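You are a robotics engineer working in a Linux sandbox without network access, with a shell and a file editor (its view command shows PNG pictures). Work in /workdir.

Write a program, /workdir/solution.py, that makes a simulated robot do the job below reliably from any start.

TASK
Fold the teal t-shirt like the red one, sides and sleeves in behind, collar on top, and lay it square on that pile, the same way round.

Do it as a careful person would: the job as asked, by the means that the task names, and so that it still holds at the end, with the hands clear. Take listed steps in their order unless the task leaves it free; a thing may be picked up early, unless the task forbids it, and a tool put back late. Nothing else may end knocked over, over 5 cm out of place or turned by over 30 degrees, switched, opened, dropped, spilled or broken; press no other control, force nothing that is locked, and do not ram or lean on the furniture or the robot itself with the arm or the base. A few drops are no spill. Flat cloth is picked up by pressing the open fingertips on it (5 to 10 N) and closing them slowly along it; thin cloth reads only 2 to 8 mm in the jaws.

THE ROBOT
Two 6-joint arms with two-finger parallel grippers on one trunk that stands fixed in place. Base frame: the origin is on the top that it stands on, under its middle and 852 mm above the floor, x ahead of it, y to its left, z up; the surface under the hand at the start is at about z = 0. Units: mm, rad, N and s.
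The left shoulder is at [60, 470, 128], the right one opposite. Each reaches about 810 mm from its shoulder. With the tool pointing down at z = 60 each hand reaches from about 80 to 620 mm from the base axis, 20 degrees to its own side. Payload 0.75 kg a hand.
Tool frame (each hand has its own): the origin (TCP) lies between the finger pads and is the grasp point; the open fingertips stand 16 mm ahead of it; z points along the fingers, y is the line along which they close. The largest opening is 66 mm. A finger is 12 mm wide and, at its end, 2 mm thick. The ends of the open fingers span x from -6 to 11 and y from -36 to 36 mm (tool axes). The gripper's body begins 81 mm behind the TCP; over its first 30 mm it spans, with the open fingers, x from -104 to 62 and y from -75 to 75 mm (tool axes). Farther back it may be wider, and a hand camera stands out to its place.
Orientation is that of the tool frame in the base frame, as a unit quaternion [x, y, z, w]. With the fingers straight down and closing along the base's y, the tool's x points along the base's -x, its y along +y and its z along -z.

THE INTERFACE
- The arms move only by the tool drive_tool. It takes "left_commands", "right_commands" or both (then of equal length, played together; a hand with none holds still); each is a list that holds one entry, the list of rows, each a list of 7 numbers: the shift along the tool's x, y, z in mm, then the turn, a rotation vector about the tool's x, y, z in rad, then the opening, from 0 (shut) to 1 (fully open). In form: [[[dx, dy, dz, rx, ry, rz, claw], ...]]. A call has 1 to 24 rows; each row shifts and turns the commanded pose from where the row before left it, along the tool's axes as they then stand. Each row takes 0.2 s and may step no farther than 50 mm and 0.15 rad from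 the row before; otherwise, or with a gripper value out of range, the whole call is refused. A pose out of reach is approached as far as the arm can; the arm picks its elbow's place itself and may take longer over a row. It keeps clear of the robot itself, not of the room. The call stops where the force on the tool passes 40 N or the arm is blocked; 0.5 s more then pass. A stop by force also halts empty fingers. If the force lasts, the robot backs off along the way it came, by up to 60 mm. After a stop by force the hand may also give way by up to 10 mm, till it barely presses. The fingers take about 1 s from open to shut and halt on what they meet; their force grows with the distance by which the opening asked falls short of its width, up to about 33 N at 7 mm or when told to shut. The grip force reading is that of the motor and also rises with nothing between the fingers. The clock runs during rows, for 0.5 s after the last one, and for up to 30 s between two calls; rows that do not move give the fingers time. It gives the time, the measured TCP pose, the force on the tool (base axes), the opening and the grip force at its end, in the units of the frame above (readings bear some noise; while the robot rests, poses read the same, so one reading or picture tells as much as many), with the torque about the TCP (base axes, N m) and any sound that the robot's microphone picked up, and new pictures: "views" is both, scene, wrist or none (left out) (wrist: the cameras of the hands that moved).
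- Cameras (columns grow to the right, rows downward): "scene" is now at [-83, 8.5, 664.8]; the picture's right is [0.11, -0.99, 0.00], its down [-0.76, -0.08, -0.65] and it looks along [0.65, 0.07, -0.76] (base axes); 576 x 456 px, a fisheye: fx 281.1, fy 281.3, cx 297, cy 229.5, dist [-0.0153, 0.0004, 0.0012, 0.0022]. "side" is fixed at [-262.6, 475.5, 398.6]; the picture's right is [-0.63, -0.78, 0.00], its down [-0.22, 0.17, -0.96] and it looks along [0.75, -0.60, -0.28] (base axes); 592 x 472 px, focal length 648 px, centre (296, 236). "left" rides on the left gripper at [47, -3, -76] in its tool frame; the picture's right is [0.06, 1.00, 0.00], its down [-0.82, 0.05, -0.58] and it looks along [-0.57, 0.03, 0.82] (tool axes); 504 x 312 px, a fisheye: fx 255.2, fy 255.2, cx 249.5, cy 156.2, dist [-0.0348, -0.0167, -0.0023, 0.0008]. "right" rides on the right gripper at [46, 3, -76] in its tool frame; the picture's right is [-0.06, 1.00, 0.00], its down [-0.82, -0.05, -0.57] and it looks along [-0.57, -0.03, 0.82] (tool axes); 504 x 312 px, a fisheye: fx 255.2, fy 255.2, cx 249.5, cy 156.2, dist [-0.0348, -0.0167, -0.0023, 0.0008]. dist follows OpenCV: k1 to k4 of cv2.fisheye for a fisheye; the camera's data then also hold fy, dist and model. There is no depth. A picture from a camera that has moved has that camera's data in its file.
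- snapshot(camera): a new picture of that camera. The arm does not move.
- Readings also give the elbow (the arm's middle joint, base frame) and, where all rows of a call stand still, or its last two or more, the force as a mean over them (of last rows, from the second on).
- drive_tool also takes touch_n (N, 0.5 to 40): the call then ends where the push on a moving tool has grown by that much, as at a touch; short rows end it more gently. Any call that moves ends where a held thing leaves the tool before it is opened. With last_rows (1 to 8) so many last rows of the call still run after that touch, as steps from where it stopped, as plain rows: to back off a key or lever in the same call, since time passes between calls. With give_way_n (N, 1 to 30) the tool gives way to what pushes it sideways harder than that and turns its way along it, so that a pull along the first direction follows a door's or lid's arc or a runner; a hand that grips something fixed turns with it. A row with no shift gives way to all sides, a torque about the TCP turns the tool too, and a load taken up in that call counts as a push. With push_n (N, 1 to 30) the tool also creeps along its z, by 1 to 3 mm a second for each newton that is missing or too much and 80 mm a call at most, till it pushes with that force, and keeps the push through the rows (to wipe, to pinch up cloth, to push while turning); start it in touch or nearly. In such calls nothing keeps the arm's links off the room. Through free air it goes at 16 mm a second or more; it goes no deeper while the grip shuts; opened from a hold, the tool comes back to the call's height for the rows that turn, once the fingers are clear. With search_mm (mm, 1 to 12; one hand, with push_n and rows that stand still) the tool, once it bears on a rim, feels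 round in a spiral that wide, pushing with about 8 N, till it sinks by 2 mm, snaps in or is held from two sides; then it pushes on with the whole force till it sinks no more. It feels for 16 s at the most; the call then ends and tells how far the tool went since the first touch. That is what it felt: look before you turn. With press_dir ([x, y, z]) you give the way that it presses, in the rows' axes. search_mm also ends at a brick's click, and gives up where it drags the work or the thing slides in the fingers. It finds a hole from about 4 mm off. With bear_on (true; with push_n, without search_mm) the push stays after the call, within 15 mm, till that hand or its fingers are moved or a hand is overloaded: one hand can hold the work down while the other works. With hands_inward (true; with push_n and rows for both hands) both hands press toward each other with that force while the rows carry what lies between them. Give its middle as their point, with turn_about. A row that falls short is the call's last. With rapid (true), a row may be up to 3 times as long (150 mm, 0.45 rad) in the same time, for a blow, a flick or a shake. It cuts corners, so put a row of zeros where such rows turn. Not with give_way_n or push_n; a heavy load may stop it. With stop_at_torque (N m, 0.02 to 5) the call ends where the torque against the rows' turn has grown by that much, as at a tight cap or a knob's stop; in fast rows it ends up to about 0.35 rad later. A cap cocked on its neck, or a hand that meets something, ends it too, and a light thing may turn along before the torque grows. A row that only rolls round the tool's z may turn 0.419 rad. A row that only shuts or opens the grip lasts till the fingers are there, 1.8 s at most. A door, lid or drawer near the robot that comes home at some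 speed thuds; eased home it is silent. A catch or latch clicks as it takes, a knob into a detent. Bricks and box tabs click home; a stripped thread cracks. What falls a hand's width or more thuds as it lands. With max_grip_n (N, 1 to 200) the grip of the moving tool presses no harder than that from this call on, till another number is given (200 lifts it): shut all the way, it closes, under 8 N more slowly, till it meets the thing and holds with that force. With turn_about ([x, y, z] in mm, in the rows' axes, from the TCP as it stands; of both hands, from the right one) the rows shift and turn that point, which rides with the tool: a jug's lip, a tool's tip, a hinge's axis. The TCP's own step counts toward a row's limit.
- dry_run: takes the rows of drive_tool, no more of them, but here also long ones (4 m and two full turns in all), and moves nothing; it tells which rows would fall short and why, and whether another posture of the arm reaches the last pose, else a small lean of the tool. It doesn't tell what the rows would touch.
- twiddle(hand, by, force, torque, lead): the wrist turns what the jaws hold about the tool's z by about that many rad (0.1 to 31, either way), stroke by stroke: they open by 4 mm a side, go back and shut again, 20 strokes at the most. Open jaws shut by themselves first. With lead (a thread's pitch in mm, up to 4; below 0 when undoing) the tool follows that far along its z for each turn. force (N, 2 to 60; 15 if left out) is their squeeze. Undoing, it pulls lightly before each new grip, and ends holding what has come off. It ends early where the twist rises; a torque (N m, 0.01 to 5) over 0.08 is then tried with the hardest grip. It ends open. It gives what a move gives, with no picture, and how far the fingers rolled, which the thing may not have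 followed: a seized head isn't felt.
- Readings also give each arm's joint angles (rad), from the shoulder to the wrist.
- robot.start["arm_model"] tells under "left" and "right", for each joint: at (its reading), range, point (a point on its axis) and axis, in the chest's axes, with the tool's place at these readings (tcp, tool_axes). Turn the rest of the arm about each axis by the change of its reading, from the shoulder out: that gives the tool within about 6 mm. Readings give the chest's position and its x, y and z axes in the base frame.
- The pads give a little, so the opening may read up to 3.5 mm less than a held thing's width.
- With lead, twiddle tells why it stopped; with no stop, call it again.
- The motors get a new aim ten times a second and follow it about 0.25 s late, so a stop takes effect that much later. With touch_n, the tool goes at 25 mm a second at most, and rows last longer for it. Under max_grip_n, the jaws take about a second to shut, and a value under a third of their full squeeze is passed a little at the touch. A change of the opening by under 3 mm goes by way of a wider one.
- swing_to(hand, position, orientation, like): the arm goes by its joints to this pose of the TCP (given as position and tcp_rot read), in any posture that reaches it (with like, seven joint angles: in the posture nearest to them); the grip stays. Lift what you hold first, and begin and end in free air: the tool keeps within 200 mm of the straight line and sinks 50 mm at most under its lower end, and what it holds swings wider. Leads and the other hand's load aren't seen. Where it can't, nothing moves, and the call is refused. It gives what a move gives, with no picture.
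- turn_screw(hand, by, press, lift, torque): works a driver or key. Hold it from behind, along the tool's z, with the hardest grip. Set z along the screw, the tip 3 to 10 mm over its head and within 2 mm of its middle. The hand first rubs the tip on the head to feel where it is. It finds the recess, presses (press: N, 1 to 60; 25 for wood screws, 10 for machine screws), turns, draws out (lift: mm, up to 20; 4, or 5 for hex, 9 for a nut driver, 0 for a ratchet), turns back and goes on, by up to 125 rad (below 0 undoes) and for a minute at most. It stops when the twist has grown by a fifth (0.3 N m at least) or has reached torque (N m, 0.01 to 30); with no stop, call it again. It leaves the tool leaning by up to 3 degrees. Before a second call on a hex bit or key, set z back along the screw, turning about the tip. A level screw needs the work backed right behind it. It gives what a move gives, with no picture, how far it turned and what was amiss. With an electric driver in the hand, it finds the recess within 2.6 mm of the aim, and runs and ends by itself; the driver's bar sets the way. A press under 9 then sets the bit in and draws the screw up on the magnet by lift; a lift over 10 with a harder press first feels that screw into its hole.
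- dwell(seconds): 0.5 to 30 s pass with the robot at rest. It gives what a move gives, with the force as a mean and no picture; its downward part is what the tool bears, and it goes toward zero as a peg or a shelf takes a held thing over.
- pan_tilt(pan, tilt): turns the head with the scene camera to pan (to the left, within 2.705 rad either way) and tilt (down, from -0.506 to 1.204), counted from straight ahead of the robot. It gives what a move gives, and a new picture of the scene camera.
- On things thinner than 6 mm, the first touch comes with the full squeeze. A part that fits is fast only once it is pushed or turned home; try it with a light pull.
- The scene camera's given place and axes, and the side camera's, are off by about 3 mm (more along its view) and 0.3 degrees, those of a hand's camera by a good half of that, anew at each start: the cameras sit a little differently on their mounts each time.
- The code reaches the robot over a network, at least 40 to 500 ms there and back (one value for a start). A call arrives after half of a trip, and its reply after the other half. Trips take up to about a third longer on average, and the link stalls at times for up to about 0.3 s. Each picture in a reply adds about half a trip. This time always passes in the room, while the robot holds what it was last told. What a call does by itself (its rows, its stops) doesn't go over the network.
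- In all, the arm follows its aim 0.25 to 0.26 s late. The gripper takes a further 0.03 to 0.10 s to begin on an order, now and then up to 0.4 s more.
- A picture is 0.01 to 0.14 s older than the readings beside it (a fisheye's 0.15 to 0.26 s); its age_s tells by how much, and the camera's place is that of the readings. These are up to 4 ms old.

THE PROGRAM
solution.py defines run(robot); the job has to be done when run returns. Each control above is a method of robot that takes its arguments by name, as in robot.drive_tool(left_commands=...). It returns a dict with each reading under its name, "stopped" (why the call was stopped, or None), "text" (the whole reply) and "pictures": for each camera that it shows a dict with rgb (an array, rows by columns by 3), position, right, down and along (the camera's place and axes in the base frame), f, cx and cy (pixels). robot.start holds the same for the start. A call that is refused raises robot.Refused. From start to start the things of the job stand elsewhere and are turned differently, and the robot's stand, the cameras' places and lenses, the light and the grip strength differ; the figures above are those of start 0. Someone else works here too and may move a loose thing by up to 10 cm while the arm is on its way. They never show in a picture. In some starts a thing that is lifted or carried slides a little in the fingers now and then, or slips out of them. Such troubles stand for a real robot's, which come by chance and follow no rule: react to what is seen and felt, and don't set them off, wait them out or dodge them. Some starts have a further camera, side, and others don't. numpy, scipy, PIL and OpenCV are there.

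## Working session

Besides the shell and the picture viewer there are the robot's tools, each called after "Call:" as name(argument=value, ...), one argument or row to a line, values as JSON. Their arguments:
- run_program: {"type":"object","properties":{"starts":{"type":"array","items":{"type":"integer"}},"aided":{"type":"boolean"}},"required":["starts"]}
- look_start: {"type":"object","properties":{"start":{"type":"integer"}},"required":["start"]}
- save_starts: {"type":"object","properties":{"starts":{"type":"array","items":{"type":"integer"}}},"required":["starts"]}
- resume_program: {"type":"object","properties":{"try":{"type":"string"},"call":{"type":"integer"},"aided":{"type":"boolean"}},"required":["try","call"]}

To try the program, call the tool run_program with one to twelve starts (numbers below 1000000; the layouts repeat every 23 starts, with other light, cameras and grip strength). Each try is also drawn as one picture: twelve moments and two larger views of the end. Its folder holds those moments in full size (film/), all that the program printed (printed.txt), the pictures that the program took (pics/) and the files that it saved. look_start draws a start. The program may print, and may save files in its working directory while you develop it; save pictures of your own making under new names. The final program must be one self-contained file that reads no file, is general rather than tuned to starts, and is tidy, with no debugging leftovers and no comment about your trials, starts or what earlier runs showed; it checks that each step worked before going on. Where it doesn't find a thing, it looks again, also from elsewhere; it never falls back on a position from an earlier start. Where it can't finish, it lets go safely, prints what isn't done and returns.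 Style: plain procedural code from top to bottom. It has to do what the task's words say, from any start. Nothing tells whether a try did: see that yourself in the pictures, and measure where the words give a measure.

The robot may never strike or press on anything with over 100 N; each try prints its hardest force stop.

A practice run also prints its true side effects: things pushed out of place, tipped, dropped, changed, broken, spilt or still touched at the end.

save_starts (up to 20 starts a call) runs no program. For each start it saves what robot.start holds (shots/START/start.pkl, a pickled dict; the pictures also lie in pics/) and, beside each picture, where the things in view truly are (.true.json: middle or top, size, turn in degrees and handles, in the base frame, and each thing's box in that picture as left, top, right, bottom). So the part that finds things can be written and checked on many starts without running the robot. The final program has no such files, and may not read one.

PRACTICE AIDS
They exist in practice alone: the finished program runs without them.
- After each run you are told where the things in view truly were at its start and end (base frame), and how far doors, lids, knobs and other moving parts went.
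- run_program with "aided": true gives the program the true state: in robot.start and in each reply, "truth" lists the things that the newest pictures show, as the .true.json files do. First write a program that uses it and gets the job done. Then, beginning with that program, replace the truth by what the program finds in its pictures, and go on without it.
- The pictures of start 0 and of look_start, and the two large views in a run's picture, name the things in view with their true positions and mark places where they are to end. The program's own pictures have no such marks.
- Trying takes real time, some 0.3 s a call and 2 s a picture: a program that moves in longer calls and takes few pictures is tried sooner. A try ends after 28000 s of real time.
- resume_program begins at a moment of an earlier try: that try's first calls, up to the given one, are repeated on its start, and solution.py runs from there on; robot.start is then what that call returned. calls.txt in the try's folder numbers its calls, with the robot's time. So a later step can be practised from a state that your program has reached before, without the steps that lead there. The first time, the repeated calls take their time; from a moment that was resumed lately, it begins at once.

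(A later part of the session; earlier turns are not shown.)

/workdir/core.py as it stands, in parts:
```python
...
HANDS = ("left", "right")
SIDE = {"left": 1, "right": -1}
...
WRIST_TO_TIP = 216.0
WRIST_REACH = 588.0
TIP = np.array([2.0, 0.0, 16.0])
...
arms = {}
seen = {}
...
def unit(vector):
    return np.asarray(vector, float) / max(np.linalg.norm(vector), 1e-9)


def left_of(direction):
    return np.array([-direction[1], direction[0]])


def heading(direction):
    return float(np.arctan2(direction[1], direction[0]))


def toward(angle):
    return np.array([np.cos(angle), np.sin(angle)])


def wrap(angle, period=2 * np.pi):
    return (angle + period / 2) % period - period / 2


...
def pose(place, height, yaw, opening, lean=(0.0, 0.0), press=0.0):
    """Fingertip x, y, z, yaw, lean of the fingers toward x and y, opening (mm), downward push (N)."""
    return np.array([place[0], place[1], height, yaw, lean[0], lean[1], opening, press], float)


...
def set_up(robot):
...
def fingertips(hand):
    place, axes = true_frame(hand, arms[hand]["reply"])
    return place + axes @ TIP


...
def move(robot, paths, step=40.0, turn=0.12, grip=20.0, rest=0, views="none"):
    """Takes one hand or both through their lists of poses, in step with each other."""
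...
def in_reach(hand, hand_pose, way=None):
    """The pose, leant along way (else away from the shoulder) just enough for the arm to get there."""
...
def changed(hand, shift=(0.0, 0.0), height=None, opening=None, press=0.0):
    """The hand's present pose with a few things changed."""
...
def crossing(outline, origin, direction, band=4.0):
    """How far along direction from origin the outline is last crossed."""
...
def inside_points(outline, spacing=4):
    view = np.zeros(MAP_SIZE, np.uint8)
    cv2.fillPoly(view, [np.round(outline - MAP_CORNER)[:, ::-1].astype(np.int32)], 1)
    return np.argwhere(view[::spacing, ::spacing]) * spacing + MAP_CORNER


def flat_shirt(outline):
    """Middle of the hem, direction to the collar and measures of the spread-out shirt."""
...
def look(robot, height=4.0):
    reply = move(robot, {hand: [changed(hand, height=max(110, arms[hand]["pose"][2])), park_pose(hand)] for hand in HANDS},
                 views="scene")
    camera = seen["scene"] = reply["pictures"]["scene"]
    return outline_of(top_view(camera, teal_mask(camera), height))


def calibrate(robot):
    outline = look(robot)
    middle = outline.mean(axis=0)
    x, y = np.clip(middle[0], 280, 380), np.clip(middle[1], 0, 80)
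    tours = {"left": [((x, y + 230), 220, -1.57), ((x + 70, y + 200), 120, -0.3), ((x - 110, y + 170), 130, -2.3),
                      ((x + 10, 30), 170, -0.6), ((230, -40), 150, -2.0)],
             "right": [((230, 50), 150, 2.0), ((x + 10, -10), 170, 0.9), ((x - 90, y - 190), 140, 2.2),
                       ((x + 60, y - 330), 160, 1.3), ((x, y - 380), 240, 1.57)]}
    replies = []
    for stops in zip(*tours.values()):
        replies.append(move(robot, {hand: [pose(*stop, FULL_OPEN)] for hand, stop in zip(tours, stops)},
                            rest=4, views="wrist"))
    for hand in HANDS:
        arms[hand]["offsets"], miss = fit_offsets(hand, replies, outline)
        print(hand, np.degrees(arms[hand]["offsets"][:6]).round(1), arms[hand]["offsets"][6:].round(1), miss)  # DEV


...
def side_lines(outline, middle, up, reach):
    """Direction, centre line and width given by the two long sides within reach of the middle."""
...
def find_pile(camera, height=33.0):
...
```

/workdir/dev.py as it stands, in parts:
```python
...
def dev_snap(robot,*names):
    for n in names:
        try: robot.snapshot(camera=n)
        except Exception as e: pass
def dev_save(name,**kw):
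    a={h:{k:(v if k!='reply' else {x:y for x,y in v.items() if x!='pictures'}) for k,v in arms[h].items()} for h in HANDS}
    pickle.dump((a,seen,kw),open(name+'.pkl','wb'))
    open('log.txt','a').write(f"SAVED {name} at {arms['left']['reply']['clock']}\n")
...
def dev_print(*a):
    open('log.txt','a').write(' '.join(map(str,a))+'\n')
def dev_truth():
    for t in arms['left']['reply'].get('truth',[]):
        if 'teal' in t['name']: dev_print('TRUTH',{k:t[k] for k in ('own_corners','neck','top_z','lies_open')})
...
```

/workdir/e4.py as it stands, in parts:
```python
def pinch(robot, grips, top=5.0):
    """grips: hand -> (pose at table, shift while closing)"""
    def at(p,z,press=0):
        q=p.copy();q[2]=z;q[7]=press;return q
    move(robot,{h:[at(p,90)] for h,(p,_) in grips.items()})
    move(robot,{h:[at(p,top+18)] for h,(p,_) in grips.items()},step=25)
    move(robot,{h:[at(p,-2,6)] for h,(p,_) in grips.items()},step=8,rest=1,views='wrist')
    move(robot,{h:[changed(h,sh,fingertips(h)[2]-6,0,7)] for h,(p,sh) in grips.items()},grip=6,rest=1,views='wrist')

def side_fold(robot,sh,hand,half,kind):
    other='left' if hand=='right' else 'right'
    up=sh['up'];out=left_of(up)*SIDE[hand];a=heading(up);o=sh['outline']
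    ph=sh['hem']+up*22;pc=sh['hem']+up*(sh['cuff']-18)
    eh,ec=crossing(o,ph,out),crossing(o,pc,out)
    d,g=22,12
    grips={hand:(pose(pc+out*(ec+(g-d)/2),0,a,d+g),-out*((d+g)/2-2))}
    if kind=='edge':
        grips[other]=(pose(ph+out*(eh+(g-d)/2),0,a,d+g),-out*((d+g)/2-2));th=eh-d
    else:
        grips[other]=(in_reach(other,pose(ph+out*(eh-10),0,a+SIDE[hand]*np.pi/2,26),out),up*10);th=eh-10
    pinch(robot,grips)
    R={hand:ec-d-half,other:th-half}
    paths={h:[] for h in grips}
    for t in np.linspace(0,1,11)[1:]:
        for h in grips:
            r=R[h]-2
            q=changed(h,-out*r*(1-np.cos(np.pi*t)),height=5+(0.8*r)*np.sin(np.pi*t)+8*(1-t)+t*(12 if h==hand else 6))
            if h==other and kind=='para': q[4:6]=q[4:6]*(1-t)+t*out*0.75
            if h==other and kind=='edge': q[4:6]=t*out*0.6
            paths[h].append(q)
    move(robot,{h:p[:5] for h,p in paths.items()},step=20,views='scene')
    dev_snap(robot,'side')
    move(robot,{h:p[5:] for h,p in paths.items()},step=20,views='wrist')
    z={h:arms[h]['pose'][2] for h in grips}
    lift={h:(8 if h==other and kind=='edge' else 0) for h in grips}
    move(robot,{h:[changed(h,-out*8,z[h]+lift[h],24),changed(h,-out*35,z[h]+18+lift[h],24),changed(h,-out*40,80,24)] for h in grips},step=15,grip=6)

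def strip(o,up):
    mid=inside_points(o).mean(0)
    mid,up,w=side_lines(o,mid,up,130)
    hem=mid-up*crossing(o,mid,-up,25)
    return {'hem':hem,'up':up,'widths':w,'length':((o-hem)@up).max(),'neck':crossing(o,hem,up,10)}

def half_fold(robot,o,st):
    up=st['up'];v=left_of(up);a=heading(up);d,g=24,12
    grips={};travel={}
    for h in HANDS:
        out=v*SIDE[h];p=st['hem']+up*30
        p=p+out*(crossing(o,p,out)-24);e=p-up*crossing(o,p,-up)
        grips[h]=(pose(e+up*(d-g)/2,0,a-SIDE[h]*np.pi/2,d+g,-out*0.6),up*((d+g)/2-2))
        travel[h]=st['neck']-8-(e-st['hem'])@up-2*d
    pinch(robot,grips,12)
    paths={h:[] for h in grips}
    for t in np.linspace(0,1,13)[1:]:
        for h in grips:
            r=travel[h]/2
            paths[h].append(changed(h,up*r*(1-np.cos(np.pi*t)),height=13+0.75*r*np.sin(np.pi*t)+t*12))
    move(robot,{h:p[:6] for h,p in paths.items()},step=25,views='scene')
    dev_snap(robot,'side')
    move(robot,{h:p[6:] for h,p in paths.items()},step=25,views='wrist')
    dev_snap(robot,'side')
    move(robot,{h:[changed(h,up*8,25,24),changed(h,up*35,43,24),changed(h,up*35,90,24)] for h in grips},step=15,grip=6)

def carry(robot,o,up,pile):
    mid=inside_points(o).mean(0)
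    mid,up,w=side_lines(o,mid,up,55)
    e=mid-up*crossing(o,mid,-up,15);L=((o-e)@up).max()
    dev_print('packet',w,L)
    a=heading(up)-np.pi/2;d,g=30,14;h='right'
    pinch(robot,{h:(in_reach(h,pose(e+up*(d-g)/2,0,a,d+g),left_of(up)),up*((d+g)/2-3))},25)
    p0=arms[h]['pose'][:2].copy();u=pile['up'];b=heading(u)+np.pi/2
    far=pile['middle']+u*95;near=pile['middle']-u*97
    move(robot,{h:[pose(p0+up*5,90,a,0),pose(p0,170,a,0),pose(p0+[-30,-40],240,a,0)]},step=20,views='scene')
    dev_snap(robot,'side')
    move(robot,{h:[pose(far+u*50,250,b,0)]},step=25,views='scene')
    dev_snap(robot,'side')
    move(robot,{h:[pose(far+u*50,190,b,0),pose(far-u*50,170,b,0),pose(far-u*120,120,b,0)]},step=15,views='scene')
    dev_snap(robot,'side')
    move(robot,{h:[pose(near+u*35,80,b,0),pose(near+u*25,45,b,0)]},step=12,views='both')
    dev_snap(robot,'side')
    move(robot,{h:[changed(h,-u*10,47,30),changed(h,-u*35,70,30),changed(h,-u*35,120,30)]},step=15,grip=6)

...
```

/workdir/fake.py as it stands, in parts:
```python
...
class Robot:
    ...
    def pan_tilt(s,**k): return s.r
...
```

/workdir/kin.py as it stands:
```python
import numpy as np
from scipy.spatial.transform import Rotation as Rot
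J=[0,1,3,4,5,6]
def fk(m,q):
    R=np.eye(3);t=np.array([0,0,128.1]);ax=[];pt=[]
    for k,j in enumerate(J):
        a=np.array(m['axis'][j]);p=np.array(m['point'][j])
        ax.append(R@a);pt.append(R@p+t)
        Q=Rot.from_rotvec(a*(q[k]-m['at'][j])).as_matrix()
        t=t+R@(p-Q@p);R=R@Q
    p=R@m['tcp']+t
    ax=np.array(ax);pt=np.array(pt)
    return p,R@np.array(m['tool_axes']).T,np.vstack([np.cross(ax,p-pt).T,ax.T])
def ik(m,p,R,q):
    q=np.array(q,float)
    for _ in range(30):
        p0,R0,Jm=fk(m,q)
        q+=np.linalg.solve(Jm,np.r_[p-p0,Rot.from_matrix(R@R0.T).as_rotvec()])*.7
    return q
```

View /workdir/m1.png

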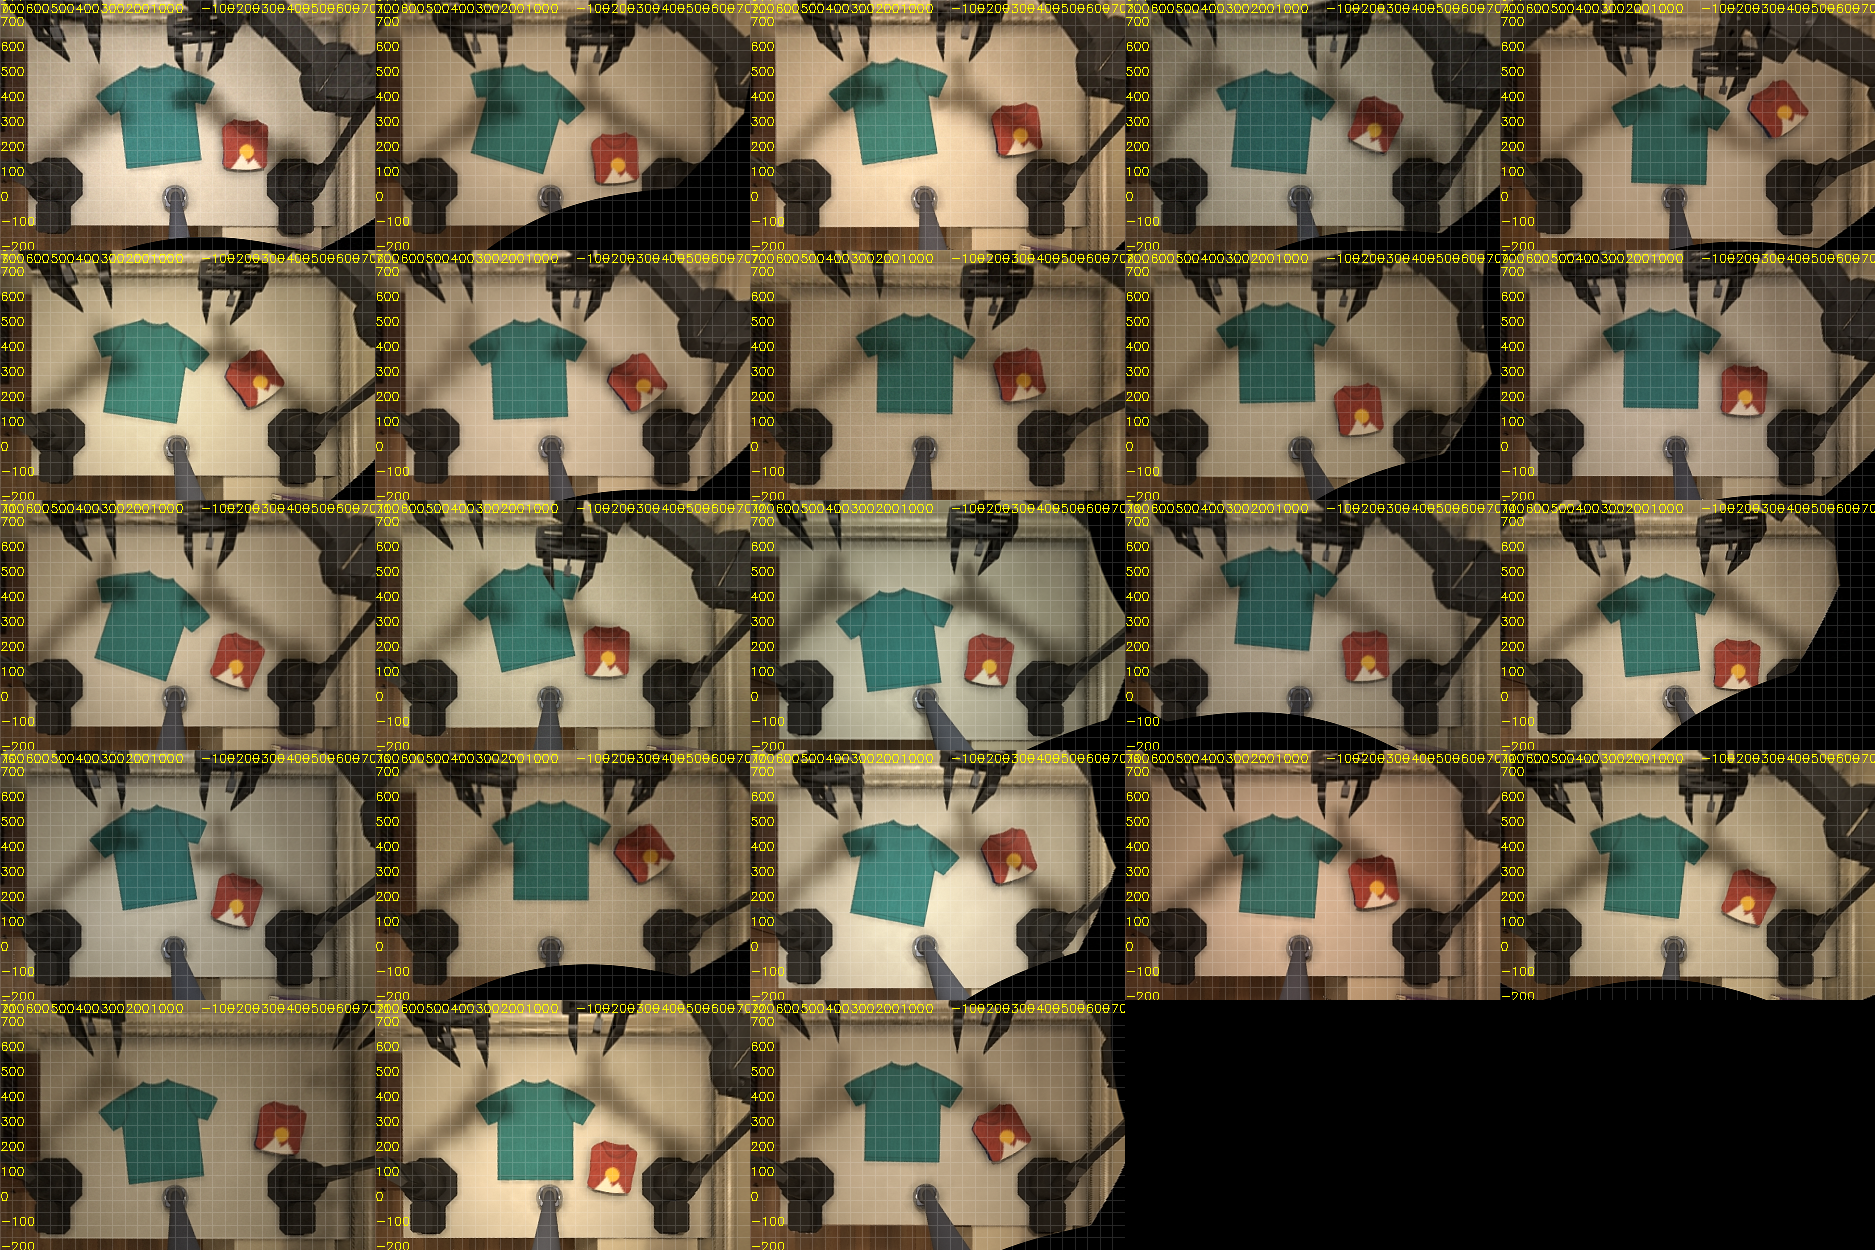

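```bash
cd /workdir; sed -i 's/WRIST_REACH = 588.0/WRIST_REACH = 594.0/' core.py
cat >> dev.py <<'E'
def dev_variant():
    import os
    for k in range(1000):
        try:
            os.mkdir(f'/workdir/var/{k}');return k
        except FileExistsError: pass
E
python3 - <<'E'
s=open('e4.py').read()
s=s[:s.index('def carry(')]
s=s.replace("R={hand:ec-d-half,other:th-half}","R={hand:ec-d-half-8,other:th-half}").replace(",rest=1,views='wrist')",",rest=1)").replace("    dev_snap(robot,'side')\n","")
s=s.replace("""    move(robot,{h:p[:5] for h,p in paths.items()},step=20,views='scene')
    move(robot,{h:p[5:] for h,p in paths.items()},step=20,views='wrist')""","    move(robot,paths,step=22)")
s=s.replace("""    move(robot,{h:p[:6] for h,p in paths.items()},step=25,views='scene')
    move(robot,{h:p[6:] for h,p in paths.items()},step=25,views='wrist')""","    move(robot,paths,step=28,views='wrist')")
s=s.replace("-24);e=p-up","-22);e=p-up")
s+='''
def spot(lie,s,t):
    return lie['hem']+lie['up']*s+left_of(lie['up'])*t

def reach(hand,p):
    return np.linalg.norm(p-(arms[hand]['shoulder']+arms[hand]['offsets'][6:])[:2])

def pile_gap(pile,pts):
    d=pts-pile['middle']
    return np.maximum(abs(d@pile['up'])-pile['length']/2,abs(d@left_of(pile['up']))-pile['width']/2).min()

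def lie_cost(lie,sh,hand,pile,local):
    other='left' if hand=='right' else 'right';sg=SIDE[hand]
    pts=lie['hem']+local@np.array([lie['up'],left_of(lie['up'])])
    c=[reach(other,spot(lie,22,sg*(sh['width']/2-5)))-580,reach(hand,spot(lie,sh['cuff']-18,sg*(sh['span']/2-20)))-570,
       120-spot(lie,22,sg*sh['width']/2)[0],115-lie['hem'][0],pts[:,0].max()-(595 if hand=='right' else 545),35-pile_gap(pile,pts),
       (abs(heading(lie['up']))-(0.35 if hand=='right' else 0.15))*200]
    return np.maximum(c,0).sum(),np.maximum(np.array(c)+10,0).sum()

def bring(robot,sh,hand,pile):
    local=(sh['outline'][::15]-sh['hem'])@np.array([sh['up'],left_of(sh['up'])]).T
    now=lie_cost(sh,sh,hand,pile,local)[0]
    if now<8: return False
    lies=[{'hem':np.array([x,y],float),'up':toward(a)} for x in range(120,200,10) for y in range(-50,200,10) for a in np.arange(-.3,.31,.05)]
    goal=min(lies,key=lambda l:lie_cost(l,sh,hand,pile,local)[1]+0.03*sum(np.linalg.norm(spot(l,s,0)-spot(sh,s,0)) for s in (0,400)))
    dev_print('bring',now,goal,lie_cost(goal,sh,hand,pile,local))
    at={'left':(295,165),'right':(295,-165)} if hand=='right' else {'left':(55,-65),'right':(305,-65)}
    def P(lie,h,z,f=0): return in_reach(h,pose(spot(lie,*at[h]),z,heading(lie['up'])-SIDE[h]*np.pi/2,45,press=f),-SIDE[h]*left_of(lie['up']))
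    move(robot,{h:[P(sh,h,90),P(sh,h,30)] for h in HANDS})
    move(robot,{h:[P(sh,h,0,3)] for h in HANDS},step=9,rest=1)
    z={h:fingertips(h)[2]-5 for h in HANDS}
    move(robot,{h:[P(goal,h,z[h],3)] for h in HANDS},step=12,rest=1)
    move(robot,{h:[P(goal,h,60)] for h in HANDS},step=20)
    return True

def half_shirt(sh,o):
    up=sh['up']
    for _ in range(2):
        v=left_of(up);m=inside_points(o).mean(0);b=m-up*crossing(o,m,-up,20)
        S=np.linspace(35,180,9);e=[crossing(o,b+up*s,v) for s in S];k,c=np.polyfit(S,e,1)
        up=unit(up+v*k);p=b+v*c+up*60-left_of(up)*sh['width']/2
    return dict(sh,up=up,hem=p-up*crossing(o,p+left_of(up)*70,-up,20),outline=o)

def carry(robot,o,up,pile,gd,flip,H,d,tilt=0):
    mid=inside_points(o).mean(0)
    mid,up,w=side_lines(o,mid,up,55)
    n=crossing(o,mid,-up,15);L=((o-mid)@up).max()+n;mid=mid+up*(L/2-n)
    dev_print('packet',w,L)
    gd=unit(gd);g0=up*gd[0]+left_of(up)*gd[1];u=pile['up'];g1=u*gd[0]+left_of(u)*gd[1]*(-1 if flip else 1)
    if not flip and gd[1]==0: g1=-left_of(u)
    R=crossing(o,mid,g0,5);e=mid+g0*R;g=14;h='right'
    rot=wrap(heading(-g1 if flip else g1)-heading(g0))
    if rot<-2.3: rot+=2*np.pi
    a=1.0-rot/2+wrap(heading(g0)+np.pi/2-(1.0-rot/2),np.pi);b=a+rot
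    way=left_of(g0);way=way*np.sign(way@(e-arms[h]['shoulder'][:2]))
    pinch(robot,{h:(in_reach(h,pose(e-g0*(d-g)/2,0,a,d+g)),-g0*((d+g)/2-3))},25)
    dev_snap(robot,'right')
    p0=arms[h]['pose'][:2].copy();c=pile['middle'];end=c+g1*(R-d+5);S=2*R-d
    if H>200:
        H=S+60
        move(robot,{h:[pose(p0-g0*5,90,a,0),pose(p0-g0*20,S*.8,a,0),pose(p0+[-10,-60],H+10,a,0,-g0*tilt)]},step=20,views='scene')
        dev_snap(robot,'side')
        far=c-g1*(R+15);T=g1*tilt
        move(robot,{h:[pose(far,H+10,b,0,T)]},step=25)
        dev_snap(robot,'side')
        move(robot,{h:[pose(far,H-12,b,0,T),pose(far+g1*S*.5,H-S*.25,b,0,T),pose(far+g1*S*.85,H-S*.6,b,0,T)]},step=15)
    else:
        st=c-g1*(R+40)
        move(robot,{h:[pose(p0,35,a,0),pose(st-g1*30,35,b,0),pose(st,H,b,0),pose(c-g1*R*.5,H,b,0)]},step=15,views='scene')
        dev_snap(robot,'side')
        move(robot,{h:[pose(c,H,b,0)]},step=15)
        dev_snap(robot,'side')
        move(robot,{h:[pose(end-g1*30,(H+70)/2,b,0)]},step=15)
    dev_snap(robot,'side')
    move(robot,{h:[pose(end-g1*8,70,b,0),pose(end,45,b,0)]},step=12,views='both')
    move(robot,{h:[changed(h,g1*10,47,30),changed(h,g1*35,70,30),changed(h,g1*35,120,30)]},step=15,grip=6)

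VARS=[((-1,-1),1,300,36),((-1,-1),1,300,48),((-1,1),1,300,40),((0,1),1,300,30),((0,1),1,300,48),((0,-1),0,75,30),((0,-1),0,120,30),
      ((-1,-1),0,75,36),((-1,-1),0,130,36),((-1,0),0,100,30),((-1,0),1,300,50,0.6),((-1,-1),0,300,36)]
def run(robot):
    var=VARS[dev_variant()%12];dev_print('VAR',var);print(var)
    set_up(robot)
    robot.pan_tilt(pan=0,tilt=1.05)
    calibrate(robot)
    o=look(robot);sh=flat_shirt(o);dev_print(sh);sh['outline']=o
    pile=find_pile(seen['scene'])
    if bring(robot,sh,'right',pile):
        o=look(robot);sh=flat_shirt(o);dev_print(sh);sh['outline']=o
    dev_save('s0',sh=sh)
    side_fold(robot,sh,'right',90,'edge')
    sh=half_shirt(sh,look(robot));dev_truth()
    if bring(robot,sh,'left',pile):
        sh=half_shirt(sh,look(robot));dev_truth();dev_print(sh['hem'],sh['up'])
    dev_save('s1',sh=sh)
    side_fold(robot,sh,'left',90,'edge')
    o=look(robot,7);dev_truth();dev_snap(robot,'side')
    st=strip(o,sh['up']);dev_print(st)
    dev_save('s2',sh=sh)
    half_fold(robot,o,st)
    o=look(robot,10);dev_truth();dev_snap(robot,'side')
    dev_save('s3',sh=sh)
    carry(robot,o,st['up'],find_pile(seen['scene']),*var)
    o=look(robot,50);dev_truth();dev_snap(robot,'side')
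    dev_save('s4',sh=sh)
'''
open('e5.py','w').write(s)
E
sed -i 's/        print(hand, np.degrees/        dev_print(hand, np.degrees/' core.py
cat core.py dev.py e5.py > solution.py; mkdir -p var; for i in $(seq 12); do python3 fake.py 7 | tail -2; done; rm -rf var; mkdir var
```

```text
((-1, -1), 1, 300, 36)
time 137.0
((-1, -1), 1, 300, 48)
time 137.2
((-1, 1), 1, 300, 40)
((0, 1), 1, 300, 30)
time 130.60000000000002
((0, 1), 1, 300, 48)
time 130.4
((0, -1), 0, 75, 30)
time 124.2
((0, -1), 0, 120, 30)
time 125.7
LIMIT right [ 169.93 -536.97  136.  ] [-0.55 -0.78  0.    2.51  0.    1.41 -3.12]
time 130.7
LIMIT right [ 169.93 -536.97  136.  ] [-0.55 -0.78  0.    2.51  0.    1.41 -3.12]
time 131.89999999999998
LIMIT right [ 328.87 -560.01  136.  ] [-0.32 -0.2   0.    2.1   0.    1.24 -3.68]
time 132.5
((-1, 0), 1, 300, 50, 0.6)
LIMIT right [ 169.93 -536.97  136.  ] [-0.55 -0.78  0.    2.51  0.    1.41 -3.12]
time 136.6
Traceback (most recent call last):
  File "/workdir/fake.py", line 33, in <module>
    rb=Robot(int(sys.argv[1]));rb.arms=G['arms'];rb.G=G;G['run'](rb);print('time',rb.t)
                                                        ~~~~~~~~^^^^
  File "/workdir/solution.py", line 573, in run
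    carry(robot,o,st['up'],find_pile(seen['scene']),*var)
    ~~~~~^^^^^^^^^^^^^^^^^^^^^^^^^^^^^^^^^^^^^^^^^^^^^^^^
  File "/workdir/solution.py", line 532, in carry
    move(robot,{h:[pose(p0-g0*5,90,a,0),pose(p0-g0*20,S*.8,a,0),pose(p0+[-10,-60],H+10,a,0,-g0*tilt)]},step=20,views='scene')
    ~~~~^^^^^^^^^^^^^^^^^^^^^^^^^^^^^^^^^^^^^^^^^^^^^^^^^^^^^^^^^^^^^^^^^^^^^^^^^^^^^^^^^^^^^^^^^^^^^^^^^^^^^^^^^^^^^^^^^^^^^
  File "/workdir/solution.py", line 142, in move
    goals = [in_reach(hand, goal) for hand, goal in zip(paths, goals)]
             ~~~~~~~~^^^^^^^^^^^^
  File "/workdir/solution.py", line 170, in in_reach
    raise Trouble(f"the {hand} hand cannot reach {hand_pose[:3].round()}")
Trouble: the right hand cannot reach [209. 105. 453.]
Traceback (most recent call last):
  File "/workdir/fake.py", line 33, in <module>
    rb=Robot(int(sys.argv[1]));rb.arms=G['arms'];rb.G=G;G['run'](rb);print('time',rb.t)
                                                        ~~~~~~~~^^^^
  File "/workdir/solution.py", line 573, in run
    carry(robot,o,st['up'],find_pile(seen['scene']),*var)
    ~~~~~^^^^^^^^^^^^^^^^^^^^^^^^^^^^^^^^^^^^^^^^^^^^^^^^
  File "/workdir/solution.py", line 535, in carry
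    move(robot,{h:[pose(far,H+10,b,0,T)]},step=25)
    ~~~~^^^^^^^^^^^^^^^^^^^^^^^^^^^^^^^^^^^^^^^^^^
  File "/workdir/solution.py", line 142, in move
    goals = [in_reach(hand, goal) for hand, goal in zip(paths, goals)]
             ~~~~~~~~^^^^^^^^^^^^
  File "/workdir/solution.py", line 170, in in_reach
    raise Trouble(f"the {hand} hand cannot reach {hand_pose[:3].round()}")
Trouble: the right hand cannot reach [ 492. -312.  413.]
```

Call:
run_program(
  starts=[2,3,7,17,25,26,30,40,48,49,53,63],
  aided=true,
)

```text
start 2: the program crashed; ended at 47 s after 14 calls; force stops 1, the hardest at 40 N; side effects: none; picture: runs/007_start2/film.png
truly, at the start (base frame, mm): teal t-shirt middle [367.0, 126.0, 2.0], its own corners (two of the hem, then the upper outer ends) [[187.0, -54.0, 2.0], [141.0, 244.0, 3.0], [432.0, 369.0, 3.0], [502.0, -87.0, 3.0]], the middle of its top edge [545.0, 153.0, 2.0], 100% lying open; folded red t-shirt middle [270.0, -354.0, 30.0], turned -82.0 degrees; folded blue t-shirt middle [277.0, -356.0, 10.0], turned -85.0 degrees
truly, at the end (base frame, mm): teal t-shirt middle [360.0, 143.0, 5.0], its own corners (two of the hem, then the upper outer ends) [[177.0, 57.0, 17.0], [139.0, 231.0, 2.0], [428.0, 360.0, 2.0], [453.0, 161.0, 25.0]], the middle of its top edge [541.0, 144.0, 2.0], 80% lying open
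((-1, -1), 0, 75, 36)
Traceback (most recent call last):
  File "solution.py", line 561, in run
    side_fold(robot,sh,'right',90,'edge')
    ~~~~~~~~~^^^^^^^^^^^^^^^^^^^^^^^^^^^^
  File "solution.py", line 447, in side_fold
    move(robot,{h:[changed(h,-out*8,z[h]+lift[h],24),changed(h,-out*35,z[h]+18+lift[h],24),changed(h,-out*40,80,24)] for h in grips},step=15,grip=6)
    ~~~~^^^^^^^^^^^^^^^^^^^^^^^^^^^^^^^^^^^^^^^^^^^^^^^^^^^^^^^^^^^^^^^^^^^^^^^^^^^^^^^^^^^^^^^^^^^^^^^^^^^^^^^^^^^^^^^^^^^^^^^^^^^^^^^^^^^^^^^^^^^^
  File "solution.py", line 158, in move
    raise Trouble(f"a move was stopped: {reply['stopped']}")
<run_path>.Trouble: a move was stopped: stopped in row 11 (right hand): the force on the tool passed its limit at 40 N (the readings are from after the stop); the commanded pose is now the measured one

start 3: the program ran to its end; ended at 133 s after 52 calls; force stops 0; side effects: none; picture: runs/007_start3/film.png
truly, at the start (base frame, mm): teal t-shirt middle [319.0, 105.0, 2.0], its own corners (two of the hem, then the upper outer ends) [[100.0, -25.0, 2.0], [130.0, 275.0, 3.0], [442.0, 324.0, 3.0], [397.0, -135.0, 3.0]], the middle of its top edge [498.0, 87.0, 2.0], 100% lying open; folded red t-shirt middle [286.0, -288.0, 30.0], turned -113.0 degrees; folded blue t-shirt middle [285.0, -297.0, 10.0], turned -116.0 degrees
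truly, at the end (base frame, mm): teal t-shirt middle [277.0, -267.0, 51.0], its own corners (two of the hem, then the upper outer ends) [[340.0, -353.0, 51.0], [385.0, -244.0, 47.0], [299.0, -304.0, 51.0], [304.0, -233.0, 51.0]], the middle of its top edge [378.0, -296.0, 42.0], 32% lying open; folded red t-shirt middle [286.0, -288.0, 30.0], turned -113.0 degrees; folded blue t-shirt middle [285.0, -297.0, 10.0], turned -116.0 degrees
((-1, -1), 0, 130, 36)

start 7: the program ran to its end; ended at 140 s after 52 calls; force stops 0; side effects: none; picture: runs/007_start7/film.png
truly, at the start (base frame, mm): teal t-shirt middle [353.0, 40.0, 2.0], its own corners (two of the hem, then the upper outer ends) [[146.0, -108.0, 2.0], [150.0, 193.0, 3.0], [457.0, 269.0, 3.0], [451.0, -192.0, 3.0]], the middle of its top edge [533.0, 38.0, 2.0], 100% lying open; folded red t-shirt middle [290.0, -359.0, 30.0], turned -78.0 degrees; folded blue t-shirt middle [298.0, -361.0, 10.0], turned -81.0 degrees
truly, at the end (base frame, mm): teal t-shirt middle [287.0, -343.0, 50.0], its own corners (two of the hem, then the upper outer ends) [[386.0, -392.0, 47.0], [361.0, -265.0, 47.0], [322.0, -367.0, 57.0], [295.0, -304.0, 52.0]], the middle of its top edge [388.0, -329.0, 42.0], 29% lying open; folded red t-shirt middle [293.0, -368.0, 30.0], turned -77.0 degrees; folded blue t-shirt middle [298.0, -362.0, 10.0], turned -81.0 degrees
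((0, -1), 0, 120, 30)

start 17: the program ran to its end; ended at 151 s after 51 calls; force stops 0; side effects: none; picture: runs/007_start17/film.png
truly, at the start (base frame, mm): teal t-shirt middle [321.0, 111.0, 2.0], its own corners (two of the hem, then the upper outer ends) [[91.0, 2.0, 2.0], [148.0, 298.0, 3.0], [464.0, 318.0, 3.0], [376.0, -134.0, 3.0]], the middle of its top edge [498.0, 77.0, 2.0], 100% lying open; folded red t-shirt middle [359.0, -322.0, 30.0], turned -71.0 degrees; folded blue t-shirt middle [367.0, -322.0, 10.0], turned -73.0 degrees
truly, at the end (base frame, mm): teal t-shirt middle [316.0, -246.0, 37.0], its own corners (two of the hem, then the upper outer ends) [[332.0, -190.0, 42.0], [435.0, -350.0, 53.0], [299.0, -198.0, 20.0], [267.0, -222.0, 18.0]], the middle of its top edge [255.0, -120.0, 2.0], 30% lying open; folded red t-shirt middle [359.0, -322.0, 30.0], turned -71.0 degrees; folded blue t-shirt middle [367.0, -322.0, 10.0], turned -73.0 degrees
((0, 1), 1, 300, 48)

start 25: the program crashed; ended at 48 s after 14 calls; force stops 1, the hardest at 40 N; side effects: none; picture: runs/007_start25/film.png
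truly, at the start (base frame, mm): teal t-shirt middle [367.0, 126.0, 2.0], its own corners (two of the hem, then the upper outer ends) [[187.0, -54.0, 2.0], [141.0, 244.0, 3.0], [432.0, 369.0, 3.0], [502.0, -87.0, 3.0]], the middle of its top edge [545.0, 153.0, 2.0], 100% lying open; folded red t-shirt middle [270.0, -354.0, 30.0], turned -82.0 degrees; folded blue t-shirt middle [277.0, -356.0, 10.0], turned -85.0 degrees
truly, at the end (base frame, mm): teal t-shirt middle [360.0, 143.0, 4.0], its own corners (two of the hem, then the upper outer ends) [[175.0, 53.0, 15.0], [140.0, 234.0, 2.0], [429.0, 361.0, 2.0], [449.0, 155.0, 26.0]], the middle of its top edge [540.0, 144.0, 2.0], 81% lying open
((0, 1), 1, 300, 30)
Traceback (most recent call last):
  File "solution.py", line 561, in run
    side_fold(robot,sh,'right',90,'edge')
    ~~~~~~~~~^^^^^^^^^^^^^^^^^^^^^^^^^^^^
  File "solution.py", line 447, in side_fold
    move(robot,{h:[changed(h,-out*8,z[h]+lift[h],24),changed(h,-out*35,z[h]+18+lift[h],24),changed(h,-out*40,80,24)] for h in grips},step=15,grip=6)
    ~~~~^^^^^^^^^^^^^^^^^^^^^^^^^^^^^^^^^^^^^^^^^^^^^^^^^^^^^^^^^^^^^^^^^^^^^^^^^^^^^^^^^^^^^^^^^^^^^^^^^^^^^^^^^^^^^^^^^^^^^^^^^^^^^^^^^^^^^^^^^^^^
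  File "solution.py", line 158, in move
    raise Trouble(f"a move was stopped: {reply['stopped']}")
<run_path>.Trouble: a move was stopped: stopped in row 11 (right hand): the force on the tool passed its limit at 40 N (the readings are from after the stop); the commanded pose is now the measured one

start 26: the program ran to its end; ended at 134 s after 51 calls; force stops 0; side effects: none; picture: runs/007_start26/film.png
truly, at the start (base frame, mm): teal t-shirt middle [319.0, 105.0, 2.0], its own corners (two of the hem, then the upper outer ends) [[100.0, -25.0, 2.0], [130.0, 275.0, 3.0], [442.0, 324.0, 3.0], [397.0, -135.0, 3.0]], the middle of its top edge [498.0, 87.0, 2.0], 100% lying open; folded red t-shirt middle [286.0, -288.0, 30.0], turned -113.0 degrees; folded blue t-shirt middle [285.0, -297.0, 10.0], turned -116.0 degrees
truly, at the end (base frame, mm): teal t-shirt middle [283.0, -287.0, 52.0], its own corners (two of the hem, then the upper outer ends) [[355.0, -220.0, 47.0], [280.0, -181.0, 48.0], [311.0, -287.0, 68.0], [274.0, -280.0, 56.0]], the middle of its top edge [326.0, -200.0, 36.0], 28% lying open; folded red t-shirt middle [286.0, -288.0, 30.0], turned -113.0 degrees; folded blue t-shirt middle [285.0, -297.0, 10.0], turned -116.0 degrees
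((-1, 0), 0, 100, 30)

start 30: the program ran to its end; ended at 136 s after 51 calls; force stops 0; side effects: none; picture: runs/007_start30/film.png
truly, at the start (base frame, mm): teal t-shirt middle [353.0, 40.0, 2.0], its own corners (two of the hem, then the upper outer ends) [[146.0, -108.0, 2.0], [150.0, 193.0, 3.0], [457.0, 269.0, 3.0], [451.0, -192.0, 3.0]], the middle of its top edge [533.0, 38.0, 2.0], 100% lying open; folded red t-shirt middle [290.0, -359.0, 30.0], turned -78.0 degrees; folded blue t-shirt middle [298.0, -361.0, 10.0], turned -81.0 degrees
truly, at the end (base frame, mm): teal t-shirt middle [294.0, -366.0, 53.0], its own corners (two of the hem, then the upper outer ends) [[331.0, -296.0, 42.0], [401.0, -411.0, 42.0], [300.0, -401.0, 42.0], [316.0, -391.0, 49.0]], the middle of its top edge [388.0, -318.0, 39.0], 32% lying open; folded red t-shirt middle [290.0, -359.0, 30.0], turned -78.0 degrees; folded blue t-shirt middle [298.0, -361.0, 10.0], turned -81.0 degrees
((-1, -1), 1, 300, 48)

start 40: the program ran to its end; ended at 163 s after 56 calls; force stops 0; side effects: none; picture: runs/007_start40/film.png
truly, at the start (base frame, mm): teal t-shirt middle [321.0, 111.0, 2.0], its own corners (two of the hem, then the upper outer ends) [[91.0, 2.0, 2.0], [148.0, 298.0, 3.0], [464.0, 318.0, 3.0], [376.0, -134.0, 3.0]], the middle of its top edge [498.0, 77.0, 2.0], 100% lying open; folded red t-shirt middle [359.0, -322.0, 30.0], turned -71.0 degrees; folded blue t-shirt middle [367.0, -322.0, 10.0], turned -73.0 degrees
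truly, at the end (base frame, mm): teal t-shirt middle [349.0, -298.0, 46.0], its own corners (two of the hem, then the upper outer ends) [[428.0, -321.0, 56.0], [409.0, -196.0, 9.0], [317.0, -161.0, 7.0], [338.0, -272.0, 63.0]], the middle of its top edge [429.0, -263.0, 42.0], 32% lying open; folded red t-shirt middle [359.0, -322.0, 30.0], turned -71.0 degrees; folded blue t-shirt middle [367.0, -322.0, 10.0], turned -73.0 degrees
((-1, -1), 0, 300, 36)

start 48: the program crashed; ended at 49 s after 14 calls; force stops 1, the hardest at 40 N; side effects: none; picture: runs/007_start48/film.png
truly, at the start (base frame, mm): teal t-shirt middle [367.0, 126.0, 2.0], its own corners (two of the hem, then the upper outer ends) [[187.0, -54.0, 2.0], [141.0, 244.0, 3.0], [432.0, 369.0, 3.0], [502.0, -87.0, 3.0]], the middle of its top edge [545.0, 153.0, 2.0], 100% lying open; folded red t-shirt middle [270.0, -354.0, 30.0], turned -82.0 degrees; folded blue t-shirt middle [277.0, -356.0, 10.0], turned -85.0 degrees
truly, at the end (base frame, mm): teal t-shirt middle [360.0, 142.0, 5.0], its own corners (two of the hem, then the upper outer ends) [[172.0, 60.0, 16.0], [140.0, 231.0, 2.0], [430.0, 358.0, 2.0], [452.0, 155.0, 23.0]], the middle of its top edge [540.0, 141.0, 2.0], 80% lying open
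((-1, -1), 1, 300, 36)
Traceback (most recent call last):
  File "solution.py", line 561, in run
    side_fold(robot,sh,'right',90,'edge')
    ~~~~~~~~~^^^^^^^^^^^^^^^^^^^^^^^^^^^^
  File "solution.py", line 447, in side_fold
    move(robot,{h:[changed(h,-out*8,z[h]+lift[h],24),changed(h,-out*35,z[h]+18+lift[h],24),changed(h,-out*40,80,24)] for h in grips},step=15,grip=6)
    ~~~~^^^^^^^^^^^^^^^^^^^^^^^^^^^^^^^^^^^^^^^^^^^^^^^^^^^^^^^^^^^^^^^^^^^^^^^^^^^^^^^^^^^^^^^^^^^^^^^^^^^^^^^^^^^^^^^^^^^^^^^^^^^^^^^^^^^^^^^^^^^^
  File "solution.py", line 158, in move
    raise Trouble(f"a move was stopped: {reply['stopped']}")
<run_path>.Trouble: a move was stopped: stopped in row 11 (right hand): the force on the tool passed its limit at 40 N (the readings are from after the stop); the commanded pose is now the measured one

start 49: the program ran to its end; ended at 139 s after 51 calls; force stops 0; side effects: none; picture: runs/007_start49/film.png
truly, at the start (base frame, mm): teal t-shirt middle [319.0, 105.0, 2.0], its own corners (two of the hem, then the upper outer ends) [[100.0, -25.0, 2.0], [130.0, 275.0, 3.0], [442.0, 324.0, 3.0], [397.0, -135.0, 3.0]], the middle of its top edge [498.0, 87.0, 2.0], 100% lying open; folded red t-shirt middle [286.0, -288.0, 30.0], turned -113.0 degrees; folded blue t-shirt middle [285.0, -297.0, 10.0], turned -116.0 degrees
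truly, at the end (base frame, mm): teal t-shirt middle [295.0, -263.0, 48.0], its own corners (two of the hem, then the upper outer ends) [[422.0, -269.0, 35.0], [307.0, -347.0, 42.0], [316.0, -249.0, 50.0], [321.0, -125.0, 1.0]], the middle of its top edge [397.0, -286.0, 45.0], 35% lying open; folded red t-shirt middle [286.0, -288.0, 30.0], turned -113.0 degrees; folded blue t-shirt middle [285.0, -297.0, 10.0], turned -116.0 degrees
((-1, 1), 1, 300, 40)

start 53: the program ran to its end; ended at 133 s after 52 calls; force stops 0; side effects: none; picture: runs/007_start53/film.png
truly, at the start (base frame, mm): teal t-shirt middle [353.0, 40.0, 2.0], its own corners (two of the hem, then the upper outer ends) [[146.0, -108.0, 2.0], [150.0, 193.0, 3.0], [457.0, 269.0, 3.0], [451.0, -192.0, 3.0]], the middle of its top edge [533.0, 38.0, 2.0], 100% lying open; folded red t-shirt middle [290.0, -359.0, 30.0], turned -78.0 degrees; folded blue t-shirt middle [298.0, -361.0, 10.0], turned -81.0 degrees
truly, at the end (base frame, mm): teal t-shirt middle [281.0, -347.0, 50.0], its own corners (two of the hem, then the upper outer ends) [[381.0, -396.0, 47.0], [366.0, -276.0, 45.0], [313.0, -373.0, 56.0], [287.0, -309.0, 51.0]], the middle of its top edge [380.0, -329.0, 42.0], 29% lying open; folded red t-shirt middle [292.0, -366.0, 30.0], turned -77.0 degrees; folded blue t-shirt middle [298.0, -362.0, 10.0], turned -80.0 degrees
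((0, -1), 0, 75, 30)

start 63: the program ran to its end; ended at 168 s after 57 calls; force stops 0; side effects: none; picture: runs/007_start63/film.png
truly, at the start (base frame, mm): teal t-shirt middle [321.0, 111.0, 2.0], its own corners (two of the hem, then the upper outer ends) [[91.0, 2.0, 2.0], [148.0, 298.0, 3.0], [464.0, 318.0, 3.0], [376.0, -134.0, 3.0]], the middle of its top edge [498.0, 77.0, 2.0], 100% lying open; folded red t-shirt middle [359.0, -322.0, 30.0], turned -71.0 degrees; folded blue t-shirt middle [367.0, -322.0, 10.0], turned -73.0 degrees
truly, at the end (base frame, mm): teal t-shirt middle [353.0, -322.0, 58.0], its own corners (two of the hem, then the upper outer ends) [[400.0, -247.0, 45.0], [430.0, -317.0, 49.0], [357.0, -289.0, 50.0], [385.0, -344.0, 57.0]], the middle of its top edge [451.0, -290.0, 42.0], 25% lying open; folded red t-shirt middle [359.0, -322.0, 30.0], turned -71.0 degrees; folded blue t-shirt middle [367.0, -322.0, 10.0], turned -73.0 degrees
((-1, 0), 1, 300, 50, 0.6)
```

```bash
cd /workdir; grep -H -e VAR -e packet runs/007*/log.txt | cut -c1-120
```

```text
runs/007_start17/log.txt:VAR ((0, 1), 1, 300, 48)
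runs/007_start17/log.txt:packet [183.82 182.29 180.77 177.99 177.99 178.86 178.06 175.99 177.5  176.11
runs/007_start2/log.txt:VAR ((-1, -1), 0, 75, 36)
runs/007_start25/log.txt:VAR ((0, 1), 1, 300, 30)
runs/007_start26/log.txt:VAR ((-1, 0), 0, 100, 30)
runs/007_start26/log.txt:packet [184.94 184.32 182.96 183.08 182.66 182.52 180.97 178.98 178.61 179.23
runs/007_start3/log.txt:VAR ((-1, -1), 0, 130, 36)
runs/007_start3/log.txt:packet [185.23 182.79 183.85 182.24 182.11 182.88 182.01 180.41 179.96 177.29
runs/007_start30/log.txt:VAR ((-1, -1), 1, 300, 48)
runs/007_start30/log.txt:packet [180.62 180.5  179.13 182.14 181.7  181.33 181.7  181.58 178.91 177.14
runs/007_start40/log.txt:VAR ((-1, -1), 0, 300, 36)
runs/007_start40/log.txt:packet [186.59 182.24 181.   180.28 180.63 182.35 182.47 182.1  180.61 179.99
runs/007_start48/log.txt:VAR ((-1, -1), 1, 300, 36)
runs/007_start49/log.txt:VAR ((-1, 1), 1, 300, 40)
runs/007_start49/log.txt:packet [183.68 181.62 183.15 179.75 184.33 182.98 181.37 184.41 184.33 184.91
runs/007_start53/log.txt:VAR ((0, -1), 0, 75, 30)
runs/007_start53/log.txt:packet [187.42 184.23 184.44 184.81 184.94 182.96 185.17 185.81 184.57 183.45
runs/007_start63/log.txt:VAR ((-1, 0), 1, 300, 50, 0.6)
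runs/007_start63/log.txt:packet [189.43 186.27 185.16 185.95 186.1  183.02 185.65 183.79 180.54 178.38
runs/007_start7/log.txt:VAR ((0, -1), 0, 120, 30)
runs/007_start7/log.txt:packet [179.53 178.68 177.81 179.55 177.56 179.35 180.28 176.2  175.59 174.21
```

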